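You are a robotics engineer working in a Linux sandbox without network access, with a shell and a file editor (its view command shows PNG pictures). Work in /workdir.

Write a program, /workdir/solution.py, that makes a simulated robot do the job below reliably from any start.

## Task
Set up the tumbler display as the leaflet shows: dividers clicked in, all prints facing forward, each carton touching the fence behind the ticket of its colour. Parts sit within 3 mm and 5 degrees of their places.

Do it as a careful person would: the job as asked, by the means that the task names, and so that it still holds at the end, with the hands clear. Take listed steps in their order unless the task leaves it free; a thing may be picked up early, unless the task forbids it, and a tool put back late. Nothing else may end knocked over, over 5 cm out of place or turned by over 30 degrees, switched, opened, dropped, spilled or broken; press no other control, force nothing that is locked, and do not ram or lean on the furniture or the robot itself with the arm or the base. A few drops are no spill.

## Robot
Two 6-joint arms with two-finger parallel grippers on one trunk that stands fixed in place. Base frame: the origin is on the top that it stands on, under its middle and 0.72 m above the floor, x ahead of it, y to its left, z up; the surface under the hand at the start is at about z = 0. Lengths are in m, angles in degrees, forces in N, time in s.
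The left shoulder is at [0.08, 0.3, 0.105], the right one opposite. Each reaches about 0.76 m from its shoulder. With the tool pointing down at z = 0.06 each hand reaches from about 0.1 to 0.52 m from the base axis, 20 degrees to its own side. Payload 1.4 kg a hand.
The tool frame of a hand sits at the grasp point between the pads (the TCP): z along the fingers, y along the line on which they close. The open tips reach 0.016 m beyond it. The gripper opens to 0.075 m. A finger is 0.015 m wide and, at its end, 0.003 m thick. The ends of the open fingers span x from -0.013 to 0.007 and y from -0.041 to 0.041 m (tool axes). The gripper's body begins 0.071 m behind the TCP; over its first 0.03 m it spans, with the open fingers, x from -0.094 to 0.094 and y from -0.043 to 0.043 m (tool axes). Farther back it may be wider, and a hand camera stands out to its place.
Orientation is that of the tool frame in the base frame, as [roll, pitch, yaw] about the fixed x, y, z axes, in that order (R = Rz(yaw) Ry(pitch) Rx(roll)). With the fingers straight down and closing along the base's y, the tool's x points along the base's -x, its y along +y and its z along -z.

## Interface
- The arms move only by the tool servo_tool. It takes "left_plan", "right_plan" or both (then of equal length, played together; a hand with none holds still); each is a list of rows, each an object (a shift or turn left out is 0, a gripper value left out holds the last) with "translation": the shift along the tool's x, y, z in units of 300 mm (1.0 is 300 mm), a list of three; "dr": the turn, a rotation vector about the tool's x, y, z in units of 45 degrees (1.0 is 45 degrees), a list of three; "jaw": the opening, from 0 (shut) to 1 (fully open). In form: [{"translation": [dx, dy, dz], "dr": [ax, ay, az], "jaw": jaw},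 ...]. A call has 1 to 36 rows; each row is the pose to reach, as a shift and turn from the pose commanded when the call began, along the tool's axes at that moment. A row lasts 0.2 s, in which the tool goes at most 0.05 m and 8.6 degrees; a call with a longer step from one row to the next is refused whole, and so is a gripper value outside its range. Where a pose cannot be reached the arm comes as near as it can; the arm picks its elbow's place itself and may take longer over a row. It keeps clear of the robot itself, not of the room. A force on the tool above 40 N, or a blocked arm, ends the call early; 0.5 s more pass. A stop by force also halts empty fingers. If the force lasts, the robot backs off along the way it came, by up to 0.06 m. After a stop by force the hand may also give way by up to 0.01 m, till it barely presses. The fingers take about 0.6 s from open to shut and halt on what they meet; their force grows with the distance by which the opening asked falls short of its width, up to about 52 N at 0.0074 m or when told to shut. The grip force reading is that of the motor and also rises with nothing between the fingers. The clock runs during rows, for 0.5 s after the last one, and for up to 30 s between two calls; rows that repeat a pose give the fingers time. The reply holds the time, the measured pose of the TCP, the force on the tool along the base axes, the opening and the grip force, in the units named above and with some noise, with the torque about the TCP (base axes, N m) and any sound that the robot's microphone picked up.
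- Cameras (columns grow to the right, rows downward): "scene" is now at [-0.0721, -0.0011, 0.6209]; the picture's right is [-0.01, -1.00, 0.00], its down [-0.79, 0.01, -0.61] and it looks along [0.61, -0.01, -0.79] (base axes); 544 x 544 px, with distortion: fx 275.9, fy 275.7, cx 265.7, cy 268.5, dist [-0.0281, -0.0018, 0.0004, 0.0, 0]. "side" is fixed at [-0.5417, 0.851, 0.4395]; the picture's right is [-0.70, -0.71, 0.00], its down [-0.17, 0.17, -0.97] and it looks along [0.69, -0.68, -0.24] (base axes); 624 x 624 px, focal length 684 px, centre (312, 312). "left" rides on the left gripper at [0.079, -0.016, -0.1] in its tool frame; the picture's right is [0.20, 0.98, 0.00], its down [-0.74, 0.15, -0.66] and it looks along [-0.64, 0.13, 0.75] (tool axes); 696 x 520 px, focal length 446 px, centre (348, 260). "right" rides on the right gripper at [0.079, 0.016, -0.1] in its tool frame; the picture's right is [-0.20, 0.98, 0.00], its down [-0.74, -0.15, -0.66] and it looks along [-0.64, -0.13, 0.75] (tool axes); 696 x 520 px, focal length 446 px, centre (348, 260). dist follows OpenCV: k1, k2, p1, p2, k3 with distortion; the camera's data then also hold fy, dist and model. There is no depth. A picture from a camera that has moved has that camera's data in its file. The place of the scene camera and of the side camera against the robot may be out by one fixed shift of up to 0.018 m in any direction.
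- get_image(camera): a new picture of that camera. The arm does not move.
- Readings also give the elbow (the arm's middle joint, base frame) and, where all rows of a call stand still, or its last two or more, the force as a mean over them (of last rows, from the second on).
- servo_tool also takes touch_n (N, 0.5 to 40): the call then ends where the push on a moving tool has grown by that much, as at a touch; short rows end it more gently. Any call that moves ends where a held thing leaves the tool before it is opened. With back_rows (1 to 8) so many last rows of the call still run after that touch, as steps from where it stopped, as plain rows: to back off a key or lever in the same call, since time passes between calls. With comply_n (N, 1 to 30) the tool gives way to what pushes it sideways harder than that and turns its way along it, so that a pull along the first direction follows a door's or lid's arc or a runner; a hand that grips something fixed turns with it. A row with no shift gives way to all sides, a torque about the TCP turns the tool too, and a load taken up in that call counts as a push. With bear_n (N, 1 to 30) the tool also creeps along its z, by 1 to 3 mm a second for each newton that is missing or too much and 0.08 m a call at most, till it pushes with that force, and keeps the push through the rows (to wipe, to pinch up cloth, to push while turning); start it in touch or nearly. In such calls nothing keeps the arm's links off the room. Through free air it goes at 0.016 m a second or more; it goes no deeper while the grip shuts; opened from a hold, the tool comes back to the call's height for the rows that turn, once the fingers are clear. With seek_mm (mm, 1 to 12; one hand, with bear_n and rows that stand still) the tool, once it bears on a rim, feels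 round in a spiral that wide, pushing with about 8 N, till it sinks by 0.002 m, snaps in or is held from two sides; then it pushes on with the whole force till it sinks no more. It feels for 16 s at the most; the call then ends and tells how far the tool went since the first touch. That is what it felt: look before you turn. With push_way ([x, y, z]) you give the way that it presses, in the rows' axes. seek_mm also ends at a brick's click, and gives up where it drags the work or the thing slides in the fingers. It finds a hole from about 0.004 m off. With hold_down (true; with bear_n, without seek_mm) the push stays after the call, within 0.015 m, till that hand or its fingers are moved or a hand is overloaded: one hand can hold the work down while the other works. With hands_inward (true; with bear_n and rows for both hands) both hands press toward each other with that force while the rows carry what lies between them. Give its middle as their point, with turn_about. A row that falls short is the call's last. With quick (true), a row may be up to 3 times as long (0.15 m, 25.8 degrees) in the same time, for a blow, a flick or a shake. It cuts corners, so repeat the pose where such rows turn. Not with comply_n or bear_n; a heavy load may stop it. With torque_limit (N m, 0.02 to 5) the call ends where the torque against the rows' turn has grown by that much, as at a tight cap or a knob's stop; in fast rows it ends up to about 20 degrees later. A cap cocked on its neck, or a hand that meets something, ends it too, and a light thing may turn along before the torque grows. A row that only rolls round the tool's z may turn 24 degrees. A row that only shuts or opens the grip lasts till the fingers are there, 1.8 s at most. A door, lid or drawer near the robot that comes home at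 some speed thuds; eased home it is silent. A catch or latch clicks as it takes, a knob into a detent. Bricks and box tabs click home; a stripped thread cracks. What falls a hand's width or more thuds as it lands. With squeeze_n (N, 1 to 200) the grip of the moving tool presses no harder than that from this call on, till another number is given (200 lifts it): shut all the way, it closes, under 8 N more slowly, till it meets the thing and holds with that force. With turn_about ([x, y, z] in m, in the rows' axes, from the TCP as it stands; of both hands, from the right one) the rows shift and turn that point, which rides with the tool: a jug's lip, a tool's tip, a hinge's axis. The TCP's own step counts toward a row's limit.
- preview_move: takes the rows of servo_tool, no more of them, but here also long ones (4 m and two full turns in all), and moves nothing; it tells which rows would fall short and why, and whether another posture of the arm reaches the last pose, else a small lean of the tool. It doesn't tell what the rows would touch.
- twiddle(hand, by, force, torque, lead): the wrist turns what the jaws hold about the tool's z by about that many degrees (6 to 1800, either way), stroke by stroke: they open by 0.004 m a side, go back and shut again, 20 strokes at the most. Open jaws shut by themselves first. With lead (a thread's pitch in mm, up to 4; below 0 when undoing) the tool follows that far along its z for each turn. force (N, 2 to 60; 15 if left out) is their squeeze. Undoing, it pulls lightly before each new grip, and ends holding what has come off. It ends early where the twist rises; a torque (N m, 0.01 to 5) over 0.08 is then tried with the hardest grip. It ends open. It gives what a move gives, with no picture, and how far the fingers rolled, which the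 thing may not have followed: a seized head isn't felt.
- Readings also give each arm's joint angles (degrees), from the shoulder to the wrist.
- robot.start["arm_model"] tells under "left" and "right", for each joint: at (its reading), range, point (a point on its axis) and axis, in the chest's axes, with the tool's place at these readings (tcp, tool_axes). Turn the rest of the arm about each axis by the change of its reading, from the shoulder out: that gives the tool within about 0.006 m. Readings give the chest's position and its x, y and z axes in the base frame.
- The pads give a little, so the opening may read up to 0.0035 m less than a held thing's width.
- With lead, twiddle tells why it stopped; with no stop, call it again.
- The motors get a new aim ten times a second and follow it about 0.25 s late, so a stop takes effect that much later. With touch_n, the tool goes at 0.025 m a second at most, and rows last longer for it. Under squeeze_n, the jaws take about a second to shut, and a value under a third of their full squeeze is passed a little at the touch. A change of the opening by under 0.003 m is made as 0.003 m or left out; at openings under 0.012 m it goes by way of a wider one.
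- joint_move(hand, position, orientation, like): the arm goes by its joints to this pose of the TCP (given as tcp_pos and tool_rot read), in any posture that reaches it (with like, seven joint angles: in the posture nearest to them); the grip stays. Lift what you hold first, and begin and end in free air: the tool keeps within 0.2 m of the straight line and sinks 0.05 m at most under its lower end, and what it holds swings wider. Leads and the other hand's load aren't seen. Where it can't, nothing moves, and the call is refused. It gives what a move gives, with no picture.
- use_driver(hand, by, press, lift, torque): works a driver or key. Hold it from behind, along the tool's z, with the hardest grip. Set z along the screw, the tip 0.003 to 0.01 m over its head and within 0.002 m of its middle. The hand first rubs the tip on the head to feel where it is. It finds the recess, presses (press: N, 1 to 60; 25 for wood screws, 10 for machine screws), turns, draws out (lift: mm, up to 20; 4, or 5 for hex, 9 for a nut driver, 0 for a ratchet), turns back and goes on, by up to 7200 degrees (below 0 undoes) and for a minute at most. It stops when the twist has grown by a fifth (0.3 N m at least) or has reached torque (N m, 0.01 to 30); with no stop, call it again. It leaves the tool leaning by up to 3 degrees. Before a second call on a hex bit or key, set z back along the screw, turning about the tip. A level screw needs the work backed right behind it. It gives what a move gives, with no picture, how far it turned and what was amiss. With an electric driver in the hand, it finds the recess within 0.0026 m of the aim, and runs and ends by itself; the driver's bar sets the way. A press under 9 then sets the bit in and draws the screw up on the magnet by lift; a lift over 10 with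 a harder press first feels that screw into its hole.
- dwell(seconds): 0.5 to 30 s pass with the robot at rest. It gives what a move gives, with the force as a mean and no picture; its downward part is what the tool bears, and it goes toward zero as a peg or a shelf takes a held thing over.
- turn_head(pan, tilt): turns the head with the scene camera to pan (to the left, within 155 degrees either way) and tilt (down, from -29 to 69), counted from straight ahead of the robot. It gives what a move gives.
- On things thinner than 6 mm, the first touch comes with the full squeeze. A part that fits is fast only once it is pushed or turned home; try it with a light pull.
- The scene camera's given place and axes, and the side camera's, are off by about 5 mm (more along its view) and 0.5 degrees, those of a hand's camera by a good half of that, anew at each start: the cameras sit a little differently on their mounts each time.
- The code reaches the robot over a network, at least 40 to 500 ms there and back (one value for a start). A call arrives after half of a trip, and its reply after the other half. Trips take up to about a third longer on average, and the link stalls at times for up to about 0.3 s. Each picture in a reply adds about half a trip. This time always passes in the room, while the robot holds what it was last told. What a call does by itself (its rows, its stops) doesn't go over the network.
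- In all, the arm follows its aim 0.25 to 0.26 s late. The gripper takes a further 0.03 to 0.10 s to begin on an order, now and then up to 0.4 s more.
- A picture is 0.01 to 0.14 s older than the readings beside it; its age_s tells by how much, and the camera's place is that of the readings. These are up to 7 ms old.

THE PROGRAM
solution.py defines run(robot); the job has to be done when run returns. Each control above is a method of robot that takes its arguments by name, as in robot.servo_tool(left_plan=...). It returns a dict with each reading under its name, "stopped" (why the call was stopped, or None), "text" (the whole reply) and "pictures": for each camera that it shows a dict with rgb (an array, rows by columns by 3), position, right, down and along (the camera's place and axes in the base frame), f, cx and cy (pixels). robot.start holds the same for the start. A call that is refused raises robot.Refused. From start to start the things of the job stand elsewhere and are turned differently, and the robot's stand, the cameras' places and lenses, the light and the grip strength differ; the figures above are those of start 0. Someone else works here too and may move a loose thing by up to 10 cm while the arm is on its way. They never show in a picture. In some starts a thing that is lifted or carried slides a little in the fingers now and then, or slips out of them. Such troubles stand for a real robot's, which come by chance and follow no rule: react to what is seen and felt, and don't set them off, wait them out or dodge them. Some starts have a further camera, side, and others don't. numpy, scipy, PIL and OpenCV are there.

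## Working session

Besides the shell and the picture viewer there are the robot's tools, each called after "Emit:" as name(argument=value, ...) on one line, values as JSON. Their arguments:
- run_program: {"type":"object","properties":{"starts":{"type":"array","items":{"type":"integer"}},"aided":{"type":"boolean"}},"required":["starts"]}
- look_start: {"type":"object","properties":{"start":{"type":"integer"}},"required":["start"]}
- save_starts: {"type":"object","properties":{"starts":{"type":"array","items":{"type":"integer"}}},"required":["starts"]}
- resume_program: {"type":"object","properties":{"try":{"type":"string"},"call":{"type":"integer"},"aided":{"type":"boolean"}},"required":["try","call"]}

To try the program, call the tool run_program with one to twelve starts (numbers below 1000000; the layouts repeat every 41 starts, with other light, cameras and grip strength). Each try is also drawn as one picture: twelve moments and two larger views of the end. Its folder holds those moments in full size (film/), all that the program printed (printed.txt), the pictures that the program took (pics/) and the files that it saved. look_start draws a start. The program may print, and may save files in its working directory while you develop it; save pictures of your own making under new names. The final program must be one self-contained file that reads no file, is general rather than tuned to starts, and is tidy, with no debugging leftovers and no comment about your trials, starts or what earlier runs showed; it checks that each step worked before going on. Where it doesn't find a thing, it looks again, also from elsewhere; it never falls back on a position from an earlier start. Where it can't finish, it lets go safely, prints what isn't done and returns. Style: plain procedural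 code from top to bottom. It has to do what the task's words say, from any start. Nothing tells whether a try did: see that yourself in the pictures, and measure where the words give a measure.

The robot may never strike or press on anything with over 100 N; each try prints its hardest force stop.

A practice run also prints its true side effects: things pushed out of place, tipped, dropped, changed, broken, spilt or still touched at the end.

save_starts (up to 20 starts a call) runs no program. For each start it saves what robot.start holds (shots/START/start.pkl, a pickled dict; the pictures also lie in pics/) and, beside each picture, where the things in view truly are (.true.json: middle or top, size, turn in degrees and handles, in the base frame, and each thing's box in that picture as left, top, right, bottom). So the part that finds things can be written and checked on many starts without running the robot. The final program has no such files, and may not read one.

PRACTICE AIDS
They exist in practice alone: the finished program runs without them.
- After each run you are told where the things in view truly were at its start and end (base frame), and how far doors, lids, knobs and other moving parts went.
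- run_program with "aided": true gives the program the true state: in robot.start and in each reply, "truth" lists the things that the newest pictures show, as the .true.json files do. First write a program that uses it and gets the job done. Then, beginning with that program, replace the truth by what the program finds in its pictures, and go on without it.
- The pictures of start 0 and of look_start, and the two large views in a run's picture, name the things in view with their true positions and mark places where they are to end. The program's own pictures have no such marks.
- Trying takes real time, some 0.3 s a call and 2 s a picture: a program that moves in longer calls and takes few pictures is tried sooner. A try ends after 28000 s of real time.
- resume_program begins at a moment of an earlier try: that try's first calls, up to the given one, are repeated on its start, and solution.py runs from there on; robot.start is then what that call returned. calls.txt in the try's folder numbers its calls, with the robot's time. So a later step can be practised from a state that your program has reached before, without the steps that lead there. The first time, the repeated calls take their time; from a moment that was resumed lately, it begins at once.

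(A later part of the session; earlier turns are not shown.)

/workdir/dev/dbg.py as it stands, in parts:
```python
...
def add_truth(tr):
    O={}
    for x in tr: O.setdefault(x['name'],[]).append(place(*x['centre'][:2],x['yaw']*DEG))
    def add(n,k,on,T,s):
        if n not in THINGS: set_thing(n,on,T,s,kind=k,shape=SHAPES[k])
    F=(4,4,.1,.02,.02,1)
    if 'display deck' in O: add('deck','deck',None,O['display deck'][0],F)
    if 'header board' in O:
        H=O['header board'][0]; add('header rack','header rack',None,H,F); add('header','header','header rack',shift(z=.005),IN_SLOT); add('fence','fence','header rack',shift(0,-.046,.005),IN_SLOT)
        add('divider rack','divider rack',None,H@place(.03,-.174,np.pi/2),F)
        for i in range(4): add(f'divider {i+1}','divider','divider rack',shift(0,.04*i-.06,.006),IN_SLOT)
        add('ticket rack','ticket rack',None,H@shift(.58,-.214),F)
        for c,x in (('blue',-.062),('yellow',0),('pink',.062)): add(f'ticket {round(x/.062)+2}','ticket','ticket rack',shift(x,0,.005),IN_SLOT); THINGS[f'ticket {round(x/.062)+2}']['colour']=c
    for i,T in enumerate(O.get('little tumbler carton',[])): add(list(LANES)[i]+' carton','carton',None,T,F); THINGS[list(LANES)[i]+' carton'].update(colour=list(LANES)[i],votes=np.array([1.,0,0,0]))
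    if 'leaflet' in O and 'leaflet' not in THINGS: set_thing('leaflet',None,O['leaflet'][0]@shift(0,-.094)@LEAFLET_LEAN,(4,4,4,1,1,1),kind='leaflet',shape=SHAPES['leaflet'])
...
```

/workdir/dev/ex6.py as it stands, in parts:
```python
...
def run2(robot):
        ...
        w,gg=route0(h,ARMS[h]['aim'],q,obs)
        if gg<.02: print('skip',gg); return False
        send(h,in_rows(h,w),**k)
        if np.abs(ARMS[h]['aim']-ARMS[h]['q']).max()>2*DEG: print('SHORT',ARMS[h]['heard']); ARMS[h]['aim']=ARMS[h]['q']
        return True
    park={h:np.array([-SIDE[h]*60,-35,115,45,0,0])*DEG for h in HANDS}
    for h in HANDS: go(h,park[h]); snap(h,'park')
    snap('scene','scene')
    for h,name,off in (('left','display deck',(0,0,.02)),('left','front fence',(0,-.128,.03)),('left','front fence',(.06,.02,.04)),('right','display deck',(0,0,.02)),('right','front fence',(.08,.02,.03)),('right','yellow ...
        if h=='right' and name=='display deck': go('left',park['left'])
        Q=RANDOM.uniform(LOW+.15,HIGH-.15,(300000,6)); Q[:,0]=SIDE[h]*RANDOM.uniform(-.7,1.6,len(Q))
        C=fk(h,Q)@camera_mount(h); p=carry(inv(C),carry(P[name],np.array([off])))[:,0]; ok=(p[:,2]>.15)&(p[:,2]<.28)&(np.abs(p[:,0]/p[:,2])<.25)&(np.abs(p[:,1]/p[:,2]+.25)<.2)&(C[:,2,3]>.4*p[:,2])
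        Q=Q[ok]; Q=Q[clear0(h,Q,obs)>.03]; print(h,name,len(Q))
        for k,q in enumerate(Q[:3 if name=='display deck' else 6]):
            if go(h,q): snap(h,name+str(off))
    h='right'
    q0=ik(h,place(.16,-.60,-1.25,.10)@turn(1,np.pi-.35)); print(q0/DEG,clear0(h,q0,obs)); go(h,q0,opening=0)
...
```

View /workdir/pics/a.png

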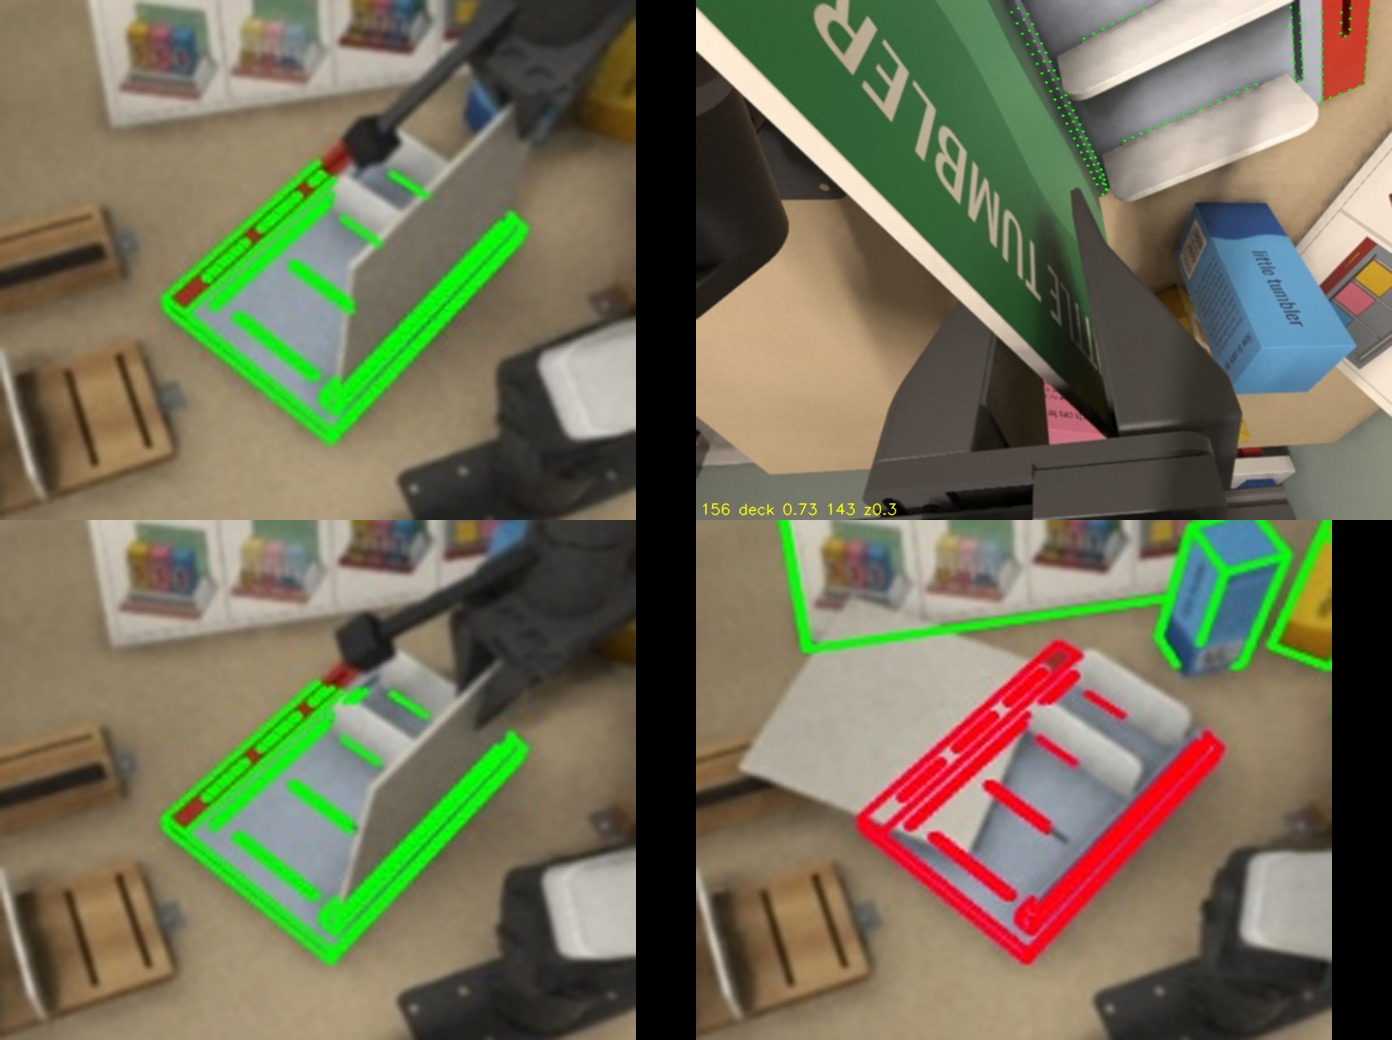

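```bash
cd /workdir; for s in 258 260 263 264; do echo == $s; grep -A1 -n '^  pushed\|  seat .* carton\|^PLAN .* carton\|^DRAG.*header\|MOVED.*carton' runs/031_start$s/out.txt | grep 'pushed\|seat\|TRUE.*carton\|PLAN\|DRAG\|MOVED.*carton' | sed 's/believed.*tilt/t/; s/ \[0.0[0-9]*, 0.1[0-9]*\]//; s/little tumbler //; s/in deck//; s/carton//g' | cut -c1-90 | awk '/PLAN/{p=1} p' | paste -sd' ' | sed 's/ [0-9]*[:-]PLAN/\nPLAN/g; s/ [0-9]*:  seat/\n   seat/g; s/[0-9]*[-:]  *TRUE/TRUE/g' | cut -c1-250; done
```

```text
== 258
1010:PLAN yellow  -66 0.8491165360593389 right [0.0 0.0 103.3 | -170.4 0.0 57.9] 1060:  pushed [1.8 -0.9 10.3 | 0.5 0.2 -0.5] TRUE yellow   [-69.5 -13.2 88.0] t 3 yaw 0
   seat yellow  [1.4 0.5 -0.1 | -0.2 -0.1 -0.5] TRUE yellow   [-65.0 -22.0 81.0] t 0 yaw -1
PLAN pink  0 0.8565051020408163 right [0.0 0.0 103.3 | -170.4 0.0 57.9] 1147:  pushed [1.7 -0.3 0.2 | -0.0 0.1 0.0] TRUE pink   [-3.0 -15.8 88.0] t 2 yaw 0
   seat pink  [2.2 0.6 0.3 | -0.1 -0.1 -0.2] TRUE pink   [2.1 -22.8 81.0] t 0 yaw 0
PLAN blue  66 0.7771237699259655 left [0.0 0.0 104.0 | 0.0 150.0 0.0] 1223:  pushed [0.0 -1.0 0.7 | 0.3 -0.1 0.0] TRUE blue   [65.9 -14.0 89.0] t 2 yaw -1
   seat blue  [-1.4 -0.2 0.3 | -0.3 -0.1 0.4] TRUE blue   [64.1 -22.9 81.0] t 0 yaw 0
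   seat yellow  [1.3 0.7 0.6 | -0.1 -0.2 -0.4] TRUE yellow   [-65.0 -22.0 81.0] t 0 yaw -1
   seat pink  [2.2 -0.1 0.1 | -0.1 -0.1 0.1] TRUE pink   [2.1 -22.8 81.0] t 0 yaw 0
   seat blue  [-1.5 -0.3 -0.1 | -0.1 -0.1 0.1] TRUE blue   [64.1 -22.9 81.0] t 0 yaw 0
   seat yellow  [2.7 1.7 0.3 | -0.1 -0.2 -1.0] TRUE yellow   [-63.7 -21.4 81.0] t 0 yaw 0
   seat pink  [2.3 0.2 -0.0 | -0.3 -0.0 -0.3] TRUE pink   [3.0 -23.1 81.0] t 0 yaw 0
   seat blue  [-1.2 1.0 -0.3 | 0.2 -0.1 -0.0] TRUE blue   [64.1 -22.9 81.0] t 0 yaw 0
   seat yellow  [2.4 1.4 0.4 | -0.4 -0.1 -0.5] TRUE yellow   [-63.7 -21.4 81.0] t 0 yaw 0
   seat pink  [3.2 0.5 0.1 | -0.2 0.0 -0.2] TRUE pink   [3.0 -23.1 81.0] t 0 yaw 0
   seat blue  [-1.1 0.5 -0.2 | -0.3 0.0 0.5] TRUE blue   [64.4 -22.0 81.0] t 0 yaw 0
== 260
480:PLAN yellow  -66 0.6023437014898633 right [0.0 0.0 104.0 | 0.0 150.0 0.0] 524:  pushed [0.1 -2.4 -0.6 | 0.4 0.1 0.0] TRUE yellow   [-67.1 -10.8 88.0] t 3 yaw -1
   seat yellow  [-1.8 -1.1 -0.1 | 0.1 -0.2 0.3] TRUE yellow   [-67.0 -23.0 81.0] t 0 yaw 0
PLAN pink  0 0.7360147360132522 right [0.0 0.0 103.3 | 0.0 142.5 0.0] 599:  pushed [0.0 -2.1 0.9 | 0.4 -0.2 -0.2] TRUE pink   [-2.2 -10.5 86.0] t 3 yaw 0
   seat pink  [-4.5 -0.9 0.0 | 0.0 0.6 -0.4] TRUE pink   [-3.1 -22.9 81.0] t 0 yaw 0
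   seat pink  [-1.9 -0.1 0.2 | 0.3 -0.3 0.1] TRUE pink   [-3.1 -22.9 81.0] t 0 yaw 0
PLAN blue  66 0.7119779990945836 right [0.0 0.0 104.0 | 0.0 150.0 0.0] 678:  pushed [-0.8 -3.9 -4.2 | 0.3 0.1 0.2] TRUE blue   [64.5 -8.9 93.0] t 3 yaw 0
   seat blue  [-2.9 0.1 0.1 | 0.3 0.1 0.3] TRUE blue   [63.0 -23.4 81.0] t 0 yaw 0
   seat yellow  [-1.2 -0.4 0.2 | 0.1 -0.2 0.1] TRUE yellow   [-67.0 -23.0 81.0] t 0 yaw 0
   seat pink  [-2.6 -0.6 0.1 | 0.4 0.1 0.0] TRUE pink   [-3.1 -22.9 81.0] t 0 yaw 0
   seat blue  [-1.5 0.3 -0.2 | 0.3 -0.6 -0.6] TRUE blue   [63.0 -23.4 81.0] t 0 yaw 0
   seat yellow  [3.7 17.2 0.5 | -0.3 -0.5 2.0] TRUE yellow   [-67.0 -23.0 81.0] t 0 yaw 0
   seat yellow  [-1.3 -0.5 -0.2 | 0.1 -0.1 0.1] TRUE yellow   [-67.0 -23.0 81.0] t 0 yaw 0
   seat pink  [3.3 -7.5 0.0 | -0.1 -0.1 -0.5] TRUE pink   [-3.1 -22.9 81.0] t 0 yaw 0
   seat pink  [-0.6 -0.8 0.1 | 0.1 -0.8 -0.4] TRUE pink   [-3.1 -22.9 81.0] t 0 yaw 0
   seat blue  [-2.5 0.6 0.0 | 0.6 -0.0 -0.0] TRUE blue   [63.0 -23.4 81.0] t 0 yaw 0
   seat yellow  [-2.3 -0.9 1.0 | 0.0 0.1 -0.1] TRUE yellow   [-67.0 -23.0 81.0] t 0 yaw 0
   seat pink  [-1.0 -0.8 0.0 | -0.2 -0.9 -0.1] TRUE pink   [-3.1 -22.9 81.0] t 0 yaw 0
   seat blue  [-1.1 -0.3 0.2 | 0.1 -0.4 -0.0] TRUE blue   [63.0 -23.4 81.0] t 0 yaw 0
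   seat yellow  [-0.2 -1.2 -0.2 | -0.1 -0.1 1.0] TRUE yellow   [-67.0 -23.0 81.0] t 0 yaw 0
   seat pink  [-1.9 -1.0 0.3 | -0.4 -0.4 0.0] TRUE pink   [-3.1 -22.9 81.0] t 0 yaw 0
   seat blue  [-2.2 -0.1 -0.2 | -0.0 -0.1 0.0] TRUE blue   [63.0 -23.4 81.0] t 0 yaw 0
== 263
633:PLAN yellow  -66 0.8058741804743185 right [0.0 0.0 104.0 | -173.9 0.0 46.6] 678:  pushed [0.1 -1.1 0.9 | 0.4 0.1 0.1] TRUE yellow   [-69.0 -14.4 90.0] t 2 yaw -1
   seat yellow  [-0.5 1.8 0.1 | -0.7 0.1 0.5] TRUE yellow   [-65.9 -21.9 81.0] t 0 yaw 0
PLAN pink  0 0.79654642440571 right [0.0 0.0 104.0 | -173.9 0.0 46.6] 754:  pushed [0.0 -0.7 0.9 | 0.4 0.0 0.0] TRUE pink   [-1.3 -15.8 87.0] t 1 yaw 1
   seat pink  [-2.6 0.1 0.1 | -0.5 0.2 0.0] TRUE pink   [-0.4 -23.3 81.0] t 0 yaw 0 772:DRAG right header [-75.0 0.0 160.0 | -176.5 0.0 35.1] 4 of 16 [328.7 -235.6 0.0 | -0.0 792:DRAG left header [-80.0 0.0 130.0 | 0.0 135.0 0.0] 8 of 14 [301.2 -219.
PLAN blue  66 0.7842335052978539 right [0.0 0.0 104.0 | 0.0 150.0 0.0] 945:  pushed [-0.4 -3.4 -4.6 | 0.3 -0.1 0.0] TRUE blue   [64.4 -7.7 94.0] t 3 yaw 0
   seat blue  [-2.8 -0.8 -0.1 | -0.1 0.1 0.1] TRUE blue   [63.9 -23.2 81.0] t 0 yaw 0
   seat yellow  [0.0 0.1 0.1 | 0.0 -0.0 0.7] TRUE yellow   [-66.9 -12.4 81.0] t 0 yaw -4
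   seat pink  [-0.9 3.4 0.0 | -0.1 0.4 -4.4] TRUE pink   [-0.6 -19.6 81.0] t 0 yaw -5
   seat pink  [-0.2 2.8 -0.1 | -0.4 0.0 -4.5] TRUE pink   [-0.6 -19.6 81.0] t 0 yaw -5
   seat blue  [-2.1 -0.3 -0.1 | -0.0 -0.1 0.0] TRUE blue   [63.9 -23.2 81.0] t 0 yaw 0
PLAN pink  0 0.8565051020408163 right [0.0 0.0 103.3 | 0.0 142.5 0.0] 1033:  pushed [-0.4 -2.0 0.4 | 0.8 0.2 -0.1] TRUE pink   [-0.6 -19.6 84.0] t 0 yaw -5 1040:  MOVED ('', 0) [-0.8 -18.7 0.0] -> [-0.9 -22.8 0.0] v 391
   seat pink  [-2.4 -1.7 0.1 | -0.2 0.2 -0.1] TRUE pink   [-0.9 -22.8 81.0] t 0 yaw 0
   seat yellow  [-0.5 10.7 0.4 | 0.2 0.0 -3.9] TRUE yellow   [-66.9 -12.4 81.0] t 0 yaw -4
   seat yellow  [0.3 10.3 0.0 | 0.2 -0.2 -3.7] TRUE yellow   [-66.9 -12.4 81.0] t 0 yaw -4
   seat pink  [-1.0 -0.9 0.3 | -0.0 0.3 -0.0] TRUE pink   [-0.9 -22.8 81.0] t 0 yaw 0
   seat blue  [-2.5 -0.6 -0.4 | 0.0 -0.1 -0.3] TRUE blue   [63.9 -23.2 81.0] t 0 yaw 0
PLAN yellow  -66 0.6606428256475505 right [0.0 0.0 104.0 | 0.0 150.0 0.0] 1117:  pushed [-0.7 -2.1 1.7 | 0.5 0.1 0.0] TRUE yellow   [-66.2 -11.2 84.0] t 0 yaw -4 1124:  MOVED ('', -2) [-67.2 -11.8 0.0] -> [-67.6 -22.8 0.0] v 404
   seat yellow  [-0.9 -0.2 0.0 | 0.0 -0.0 0.1] TRUE yellow   [-67.6 -22.8 81.0] t 0 yaw 0
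   seat yellow  [-1.2 -0.3 0.0 | 0.0 -0.3 0.1] TRUE yellow   [-67.6 -22.8 81.0] t 0 yaw 0
   seat pink  [0.9 2.8 -0.4 | 1.2 -0.4 0.3] TRUE pink   [-0.9 -22.8 81.0] t 0 yaw 0
   seat pink  [-0.0 -0.9 -0.0 | -0.3 0.0 0.0] TRUE pink   [-0.9 -22.8 81.0] t 0 yaw 0
   seat blue  [-2.5 -0.1 -0.4 | 0.1 0.2 -0.2] TRUE blue   [63.9 -23.2 81.0] t 0 yaw 0
   seat yellow  [-0.7 -0.8 -0.1 | -0.1 -0.0 -0.3] TRUE yellow   [-67.8 -21.8 81.0] t 0 yaw 0
   seat pink  [-0.6 0.3 -0.0 | -0.1 0.0 -0.3] TRUE pink   [-0.9 -22.8 81.0] t 0 yaw 0
   seat blue  [-2.7 -0.2 -0.3 | -0.2 0.2 0.0] TRUE blue   [63.6 -22.3 81.0] t 0 yaw 0
   seat yellow  [-1.5 1.6 0.1 | 0.5 -0.0 1.2] TRUE yellow   [-67.8 -21.8 81.0] t 0 yaw 0
   seat pink  [-0.8 -0.1 0.3 | -0.2 0.0 0.1] TRUE pink   [-0.9 -22.8 81.0] t 0 yaw 0
   seat blue  [-2.1 1.2 -0.4 | 0.1 -0.2 0.3] TRUE blue   [63.6 -22.3 81.0] t 0 yaw 0
== 264
508:PLAN yellow  -66 0.8011258737807225 right [0.0 0.0 104.7 | -176.5 0.0 35.1] 551:  pushed [-0.6 -2.1 0.3 | 0.2 -0.0 -0.0] TRUE yellow   [-66.4 -11.9 88.0] t 2 yaw 0
   seat yellow  [-2.0 2.0 0.1 | 0.3 0.2 -0.7] TRUE yellow   [-67.4 -21.8 81.0] t 0 yaw -1
PLAN pink  0 0.501849898441771 right [0.0 0.0 104.7 | -0.0 -157.5 -0.0] 611:  pushed [0.6 -1.7 0.2 | 0.0 -0.1 -0.1] TRUE pink   [-1.5 -9.1 87.0] t 2 yaw 0
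   seat pink  [-1.5 -0.2 0.2 | -0.2 0.2 -0.2] TRUE pink   [-0.5 -22.5 81.0] t 0 yaw 0
PLAN blue  66 0.6000606049172043 left [0.0 0.0 104.7 | -176.5 0.0 35.1] 686:  pushed [0.2 -3.3 -0.7 | 0.1 0.2 -0.1] TRUE blue   [68.1 -10.4 86.0] t 3 yaw 0
   seat blue  [1.1 0.0 -0.0 | -0.2 0.2 -0.2] TRUE blue   [68.6 -22.9 81.0] t 0 yaw -1
   seat yellow  [-1.1 0.4 0.0 | -0.0 -0.1 -0.5] TRUE yellow   [-67.4 -21.8 81.0] t 0 yaw -1
   seat pink  [-1.1 -0.1 0.1 | 0.0 0.1 -0.1] TRUE pink   [-0.5 -22.5 81.0] t 0 yaw 0
   seat blue  [1.9 -0.0 0.2 | -0.1 0.0 -0.2] TRUE blue   [68.6 -22.9 81.0] t 0 yaw -1
   seat yellow  [-0.7 -0.1 -0.3 | -0.1 -0.3 0.0] TRUE yellow   [-67.4 -21.8 81.0] t 0 yaw -1
   seat pink  [-0.9 -0.1 -0.0 | 0.2 0.1 0.8] TRUE pink   [-0.5 -22.5 81.0] t 0 yaw 0
   seat blue  [0.7 1.5 -0.1 | -0.0 0.0 -2.4] TRUE blue   [67.6 -21.2 81.0] t 0 yaw -3
   seat yellow  [-1.0 0.8 -0.0 | 0.1 -0.2 -0.3] TRUE yellow   [-67.4 -21.8 81.0] t 0 yaw -1
   seat pink  [-0.5 0.1 -0.1 | -0.1 -0.0 0.2] TRUE pink   [-0.5 -22.5 81.0] t 0 yaw 0
   seat blue  [0.7 1.5 -0.2 | -0.0 0.2 -2.3] TRUE blue   [67.6 -21.2 81.0] t 0 yaw -2
```

```bash
cd /workdir; for s in 264 263; do echo == $s; grep -n '^PLAN ticket\|  lean \|TRUE ticket\|TRUE fence\|^NUDGE\|MOVED.*\(ticket\|fence\)\|^The \|^REVIEW' runs/031_start$s/out.txt | awk '/REVIEW/{p=1} p' | sed 's/believed.*tilt/t/; s/ yaw.*//; s/in deck//; s/^[0-9]*: *//; s/TRUE [a-z]* [0-9]* *\[[-0-9.]* /=[/; s/ 2[56].0\]/]/; s/price ticket//' | cut -c1-70 | paste -sd' ' | sed 's/ \(PLAN\|NUDGE\|REVIEW\)/\n\1/g' | cut -c1-520; done
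```

```text
== 264
REVIEW carton [] =[-52.5] t 5
NUDGE fence left 1 [53.5 -18.4 42.5 | -146.0 -5.4 18.3] 1.0 =[-52.5] t 5 MOVED ('front fence', 0) [0.0 -52.5 5.0] -> [-0.5 -51.6 0.0] v 222 =[-51.6] t 0 lean fence [0.1] =[-51.6] t 0 lean fence [-0.5] =[-51.6] t 0
REVIEW fence []
PLAN ticket 2 -66 0.48493129742305574 right [0.0 0.0 35.4 | -0.0 -165. =[-75.8 69.0] t 18 =[-75.3 49.0] t 18 lean ticket 2 [-1.2] =[-72.9] t 1 lean ticket 2 [-1.6] =[-73.8] t 1 lean ticket 2 [-1.6] =[-73.8] t 1 lean ticket 2 [-1.4] =[-73.8] t 1 MOVED ('yellow ', -2) [-67.0 -72.9 1.0] -> [-66.2 -72.4 5.0] v 241 =[-72.4] t 5
PLAN ticket 3 0 0.51165633024797 right [0.0 0.0 36.2 | -0.0 -172.5 -0. =[-76.3 69.0] t 19 =[-76.8 49.0] t 19 lean ticket 3 [-2.3] =[-73.6] t 2 MOVED ('pink ', 0) [-0.1 -73.6 2.0] -> [-0.1 -73.6 5.0] v 256 =[-73.6] t 5
PLAN ticket 1 66 0.4847244188305432 right [0.0 0.0 34.7 | -0.0 -157.5  =[-77.5 69.0] t 18 =[-76.8 48.0] t 18 lean ticket 1 [0.6] =[-75.2] t 2 lean ticket 1 [-0.6] =[-75.2] t 0 lean ticket 1 [-0.9] =[-74.4] t 0 lean ticket 1 [-1.0] =[-75.2] t 0 MOVED ('blue ', 2) [65.0 -75.2 2.0] -> [65.9 -74.7 5.0] v 273 =[-74.7] t 5
REVIEW carton []
REVIEW header [] =[-52.5] t 0 lean fence [0.1] =[-52.5] t 0 lean fence [0.3] =[-52.5] t 0
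REVIEW fence [] =[-74.7] t 5 lean ticket 1 [-4.5] =[-74.7] t 5 lean ticket 1 [-4.4] =[-74.7] t 5
NUDGE ticket 1 left -1 [0.0 -4.8 45.8 | -157.7 -2.0 10.3] 1.0 MOVED ('blue ', 2) [65.9 -74.7 5.0] -> [65.6 -76.1 1.0] v 288 lean ticket 1 [0.2] =[-76.1] t 1 lean ticket 1 [1.7] =[-76.1] t 3 MOVED ('blue ', 2) [65.6 -76.1 1.0] -> [65.2 -77.5 5.0] v 290 lean ticket 1 [4.1] =[-77.5] t 5 =[-77.5] t 5 lean ticket 1 [4.1] =[-77.5] t 5 lean ticket 1 [-1.1] =[-77.5] t 5 =[-73.3] t 5 lean ticket 2 [-4.4] =[-73.3] t 5 lean ticket 2 [nan] =[-73.3] t 5 lean ticket 2 [-3.8] =[-73.3] t 5
NUDGE ticket 2 right -1 [0.0 -4.5 45.1 | 4.2 -162.2 -31.5] 0.345554308 MOVED ('yellow ', -2) [-66.2 -72.4 5.0] -> [-65.5 -75.5 2.0] v 301 lean ticket 2 [1.6] =[-75.5] t 2 lean ticket 2 [1.1] =[-74.6] t 2 MOVED ('yellow ', -2) [-65.5 -75.5 2.0] -> [-65.5 -75.5 5.0] v 303 lean ticket 2 [4.2] =[-75.5] t 5 =[-75.5] t 5 lean ticket 2 [4.0] =[-75.5] t 5 lean ticket 2 [4.1] =[-75.5] t 5
NUDGE ticket 2 right 1 [0.0 -4.5 45.1 | 4.2 -162.2 -31.5] 0.3453519006 MOVED ('yellow ', -2) [-65.5 -75.5 5.0] -> [-66.8 -75.2 2.0] v 310 lean ticket 2 [-2.2] =[-75.2] t 2 MOVED ('yellow ', -2) [-66.8 -75.2 2.0] -> [-66.5 -73.8 5.0] v 311 =[-73.8] t 5 lean ticket 2 [-3.5] =[-73.8] t 5 lean ticket 2 [-4.2] =[-73.8] t 5
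NUDGE ticket 2 right -1 [0.0 -4.5 45.1 | 4.2 -162.2 -31.5] 0.353286396 MOVED ('yellow ', -2) [-66.5 -73.8 5.0] -> [-66.3 -76.0 4.0] v 318 lean ticket 2 [2.8] =[-76.0] t 4 =[-76.0] t 5 lean ticket 2 [3.7] =[-76.0] t 5 lean ticket 2 [3.9] =[-76.0] t 5 The ticket 2 may lean in its slot. =[-74.4] t 5 lean ticket 3 [-3.9] =[-74.4] t 5 lean ticket 3 [-4.4] =[-74.4] t 5
NUDGE ticket 3 left -1 [0.0 -4.8 45.8 | -157.7 -2.0 10.3] 0.8663796941 MOVED ('pink ', 0) [-0.1 -73.6 5.0] -> [0.4 -74.4 2.0] v 328 lean ticket 3 [-2.4] =[-74.4] t 2 MOVED ('pink ', 0) [0.4 -74.4 2.0] -> [0.6 -76.7 5.0] v 329 lean ticket 3 [4.2] =[-76.7] t 5 =[-76.7] t 5 lean ticket 3 [4.2] =[-76.7] t 5 lean ticket 3 [4.4] =[-76.7] t 5
NUDGE ticket 3 left 1 [0.0 -4.8 45.8 | -157.7 -2.0 10.3] 0.86826940973 MOVED ('pink ', 0) [0.6 -76.7 5.0] -> [-0.5 -74.9 2.0] v 336 lean ticket 3 [-2.0] =[-74.9] t 2 MOVED ('pink ', 0) [-0.5 -74.9 2.0] -> [-1.0 -74.1 5.0] v 337 =[-74.1] t 5 lean ticket 3 [-4.4] =[-74.1] t 5 lean ticket 3 [nan] =[-74.1] t 5 lean ticket 3 [-4.5] =[-74.1] t 5
NUDGE ticket 3 left -1 [0.0 -4.8 45.8 | -157.7 -2.0 10.3] 0.8698340316 lean ticket 3 [-2.8] =[-74.9] t 3 MOVED ('pink ', 0) [-1.0 -74.1 5.0] -> [-0.8 -76.3 5.0] v 345 lean ticket 3 [3.5] =[-76.3] t 5 =[-76.3] t 5 lean ticket 3 [3.6] =[-76.3] t 5 lean ticket 3 [3.7] =[-76.3] t 5 The ticket 3 may lean in its slot.
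REVIEW ticket []
REVIEW carton [] The display is set up.
== 263
REVIEW carton ['pink carton']
REVIEW carton ['yellow carton']
REVIEW carton [] =[-53.4] t 5
NUDGE fence right 1 [-16.5 -17.7 41.4 | 0.0 172.6 51.1] 1.0 =[-53.4] t 5 MOVED ('front fence', 0) [-0.4 -53.3 5.0] -> [-0.2 -52.4 0.0] v 415 =[-52.4] t 0 lean fence [-0.7] =[-52.4] t 0 lean fence [-1.0] =[-52.4] t 0
REVIEW fence []
PLAN ticket 2 -66 0.6081901482823924 right [6.0 0.0 36.2 | -0.0 -172.5 =[-79.5 64.0] t 18 =[-79.0 46.0] t 18 MOVED ('front fence', 0) [-0.2 -52.4 0.0] -> [0.0 -53.4 5.0] v 429 lean ticket 2 [-1.0] =[-74.7] t 0 lean ticket 2 [-1.9] =[-74.7] t 1 lean ticket 2 [-2.4] =[-74.7] t 2 =[-74.7] t 2
PLAN ticket 3 0 0.9323293780493053 right [0.0 0.0 36.2 | 0.0 172.5 0.0 =[-79.2 70.0] t 18 =[-79.5 45.0] t 18 lean ticket 3 [-0.7] =[-74.7] t 1 lean ticket 3 [-1.5] =[-74.7] t 1 lean ticket 3 [-2.3] =[-74.7] t 2 MOVED ('pink ', 0) [0.8 -74.7 1.0] -> [0.6 -73.8 5.0] v 446 =[-73.8] t 5
PLAN ticket 1 66 0.9463510225978949 right [0.0 0.0 37.0 | 0.0 180.0 0. =[-77.9 72.0] t 19 =[-77.9 49.0] t 19 lean ticket 1 [-1.5] =[-74.2] t 1 MOVED ('blue ', 2) [65.4 -74.2 1.0] -> [65.4 -74.2 4.0] v 458 lean ticket 1 [-4.8] =[-74.2 27.0] t 4 =[-74.2] t 5
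REVIEW carton []
REVIEW header [] =[-53.4] t 5 lean fence [4.2] =[-53.4] t 5 lean fence [3.5] =[-53.4] t 5
NUDGE fence right 1 [99.0 -17.7 41.4 | 0.0 172.6 51.1] 0.9489209771156 =[-53.4] t 5 MOVED ('front fence', 0) [0.0 -53.4 5.0] -> [-0.2 -52.4 0.0] v 472 =[-52.4] t 0 lean fence [-0.5] =[-52.4] t 0 lean fence [-0.2] =[-52.4] t 0
REVIEW fence [] =[-74.2] t 5 lean ticket 1 [-5.9] =[-74.2] t 5 lean ticket 1 [-5.5] =[-74.2] t 5
NUDGE ticket 1 right -1 [0.0 -4.8 45.8 | 2.2 169.5 32.9] 0.89918633898 MOVED ('blue ', 2) [65.4 -74.2 4.0] -> [65.6 -75.2 0.0] v 481 lean ticket 1 [-0.5] =[-75.2] t 0 MOVED ('blue ', 2) [65.6 -75.2 0.0] -> [65.8 -76.1 5.0] v 482 lean ticket 1 [4.1] =[-76.1] t 5 =[-76.1] t 5 lean ticket 1 [4.3] =[-76.1] t 5 lean ticket 1 [3.8] =[-76.1] t 5
NUDGE ticket 1 right 1 [0.0 -4.8 45.8 | 2.2 169.5 32.9] 0.898129349946 MOVED ('blue ', 2) [65.8 -76.1 5.0] -> [65.6 -75.2 1.0] v 489 lean ticket 1 [0.5] =[-75.2] t 1 lean ticket 1 [-2.0] =[-74.2] t 1 lean ticket 1 [-3.2] =[-74.2] t 3 MOVED ('blue ', 2) [65.6 -75.2 1.0] -> [66.3 -74.0 5.0] v 492 =[-74.0] t 5 lean ticket 1 [-4.9] =[-74.0] t 5 lean ticket 1 [-4.6] =[-74.0] t 5
NUDGE ticket 1 right -1 [0.0 -4.5 45.1 | 4.2 162.2 31.5] 0.89743594924 lean ticket 1 [2.4] =[-75.2] t 3 =[-76.1] t 5 lean ticket 1 [4.5] =[-76.1] t 5 lean ticket 1 [4.4] =[-76.1] t 5 The ticket 1 may lean in its slot. =[-74.7] t 2 lean ticket 2 [-1.8] =[-74.7] t 2 lean ticket 2 [-2.3] =[-74.7] t 2 =[-73.8] t 5 lean ticket 3 [-4.9] =[-73.8] t 5 lean ticket 3 [-4.6] =[-73.8] t 5
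NUDGE ticket 3 right -1 [0.0 -4.8 45.8 | 2.2 169.5 32.9] 0.91504713495 MOVED ('pink ', 0) [0.6 -73.8 5.0] -> [-0.1 -75.0 1.0] v 511 lean ticket 3 [0.9] =[-75.0] t 1 MOVED ('pink ', 0) [-0.1 -75.0 1.0] -> [0.1 -75.9 4.0] v 512 lean ticket 3 [3.7] =[-75.9] t 4 =[-75.9] t 4 lean ticket 3 [2.8] =[-75.9] t 4 lean ticket 3 [3.7] =[-75.9] t 4
NUDGE ticket 3 right 1 [0.0 -5.1 46.5 | 0.0 176.7 34.3] 0.915270652373 MOVED ('pink ', 0) [0.1 -75.9 4.0] -> [-0.1 -75.0 1.0] v 519 lean ticket 3 [-1.3] =[-75.0] t 1 MOVED ('pink ', 0) [-0.1 -75.0 1.0] -> [-0.4 -74.0 4.0] v 520 lean ticket 3 [-3.6] =[-74.0] t 4 =[-74.0] t 4 lean ticket 3 [-4.3] =[-74.0] t 4 lean ticket 3 [-4.1] =[-74.0] t 4
NUDGE ticket 3 right -1 [0.0 -4.8 45.8 | 2.2 169.5 32.9] 0.91561834613 lean ticket 3 [1.6] =[-75.9] t 2 lean ticket 3 [2.6] =[-75.9] t 3 =[-75.9] t 3 lean ticket 3 [3.0] =[-75.9] t 3 lean ticket 3 [1.8] =[-75.9] t 3
REVIEW ticket []
REVIEW carton [] The display is set up.
```

```bash
cd /workdir; wc -l src/*; cat dev/ed.py
```

```text
   184 src/a_geometry.py
    87 src/b_shapes.py
   183 src/c_vision.py
   161 src/d_belief.py
   235 src/e_motion.py
    81 src/f_looking.py
   160 src/f_search.py
   138 src/g_grasps.py
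   325 src/h_parts.py
   103 src/i_cartons.py
   179 src/j_deck.py
   142 src/l_survey.py
   158 src/m_steps.py
    31 src/z_run.py
  2167 total
def sub(p,*pairs):
    p='../src/'+p if not p.startswith('.') else p; s=open(p).read()
    for a,b in zip(pairs[::2],pairs[1::2]):
        assert s.count(a)==1,(p,a,s.count(a))
        s=s.replace(a,b)
    open(p,'w').write(s)
```

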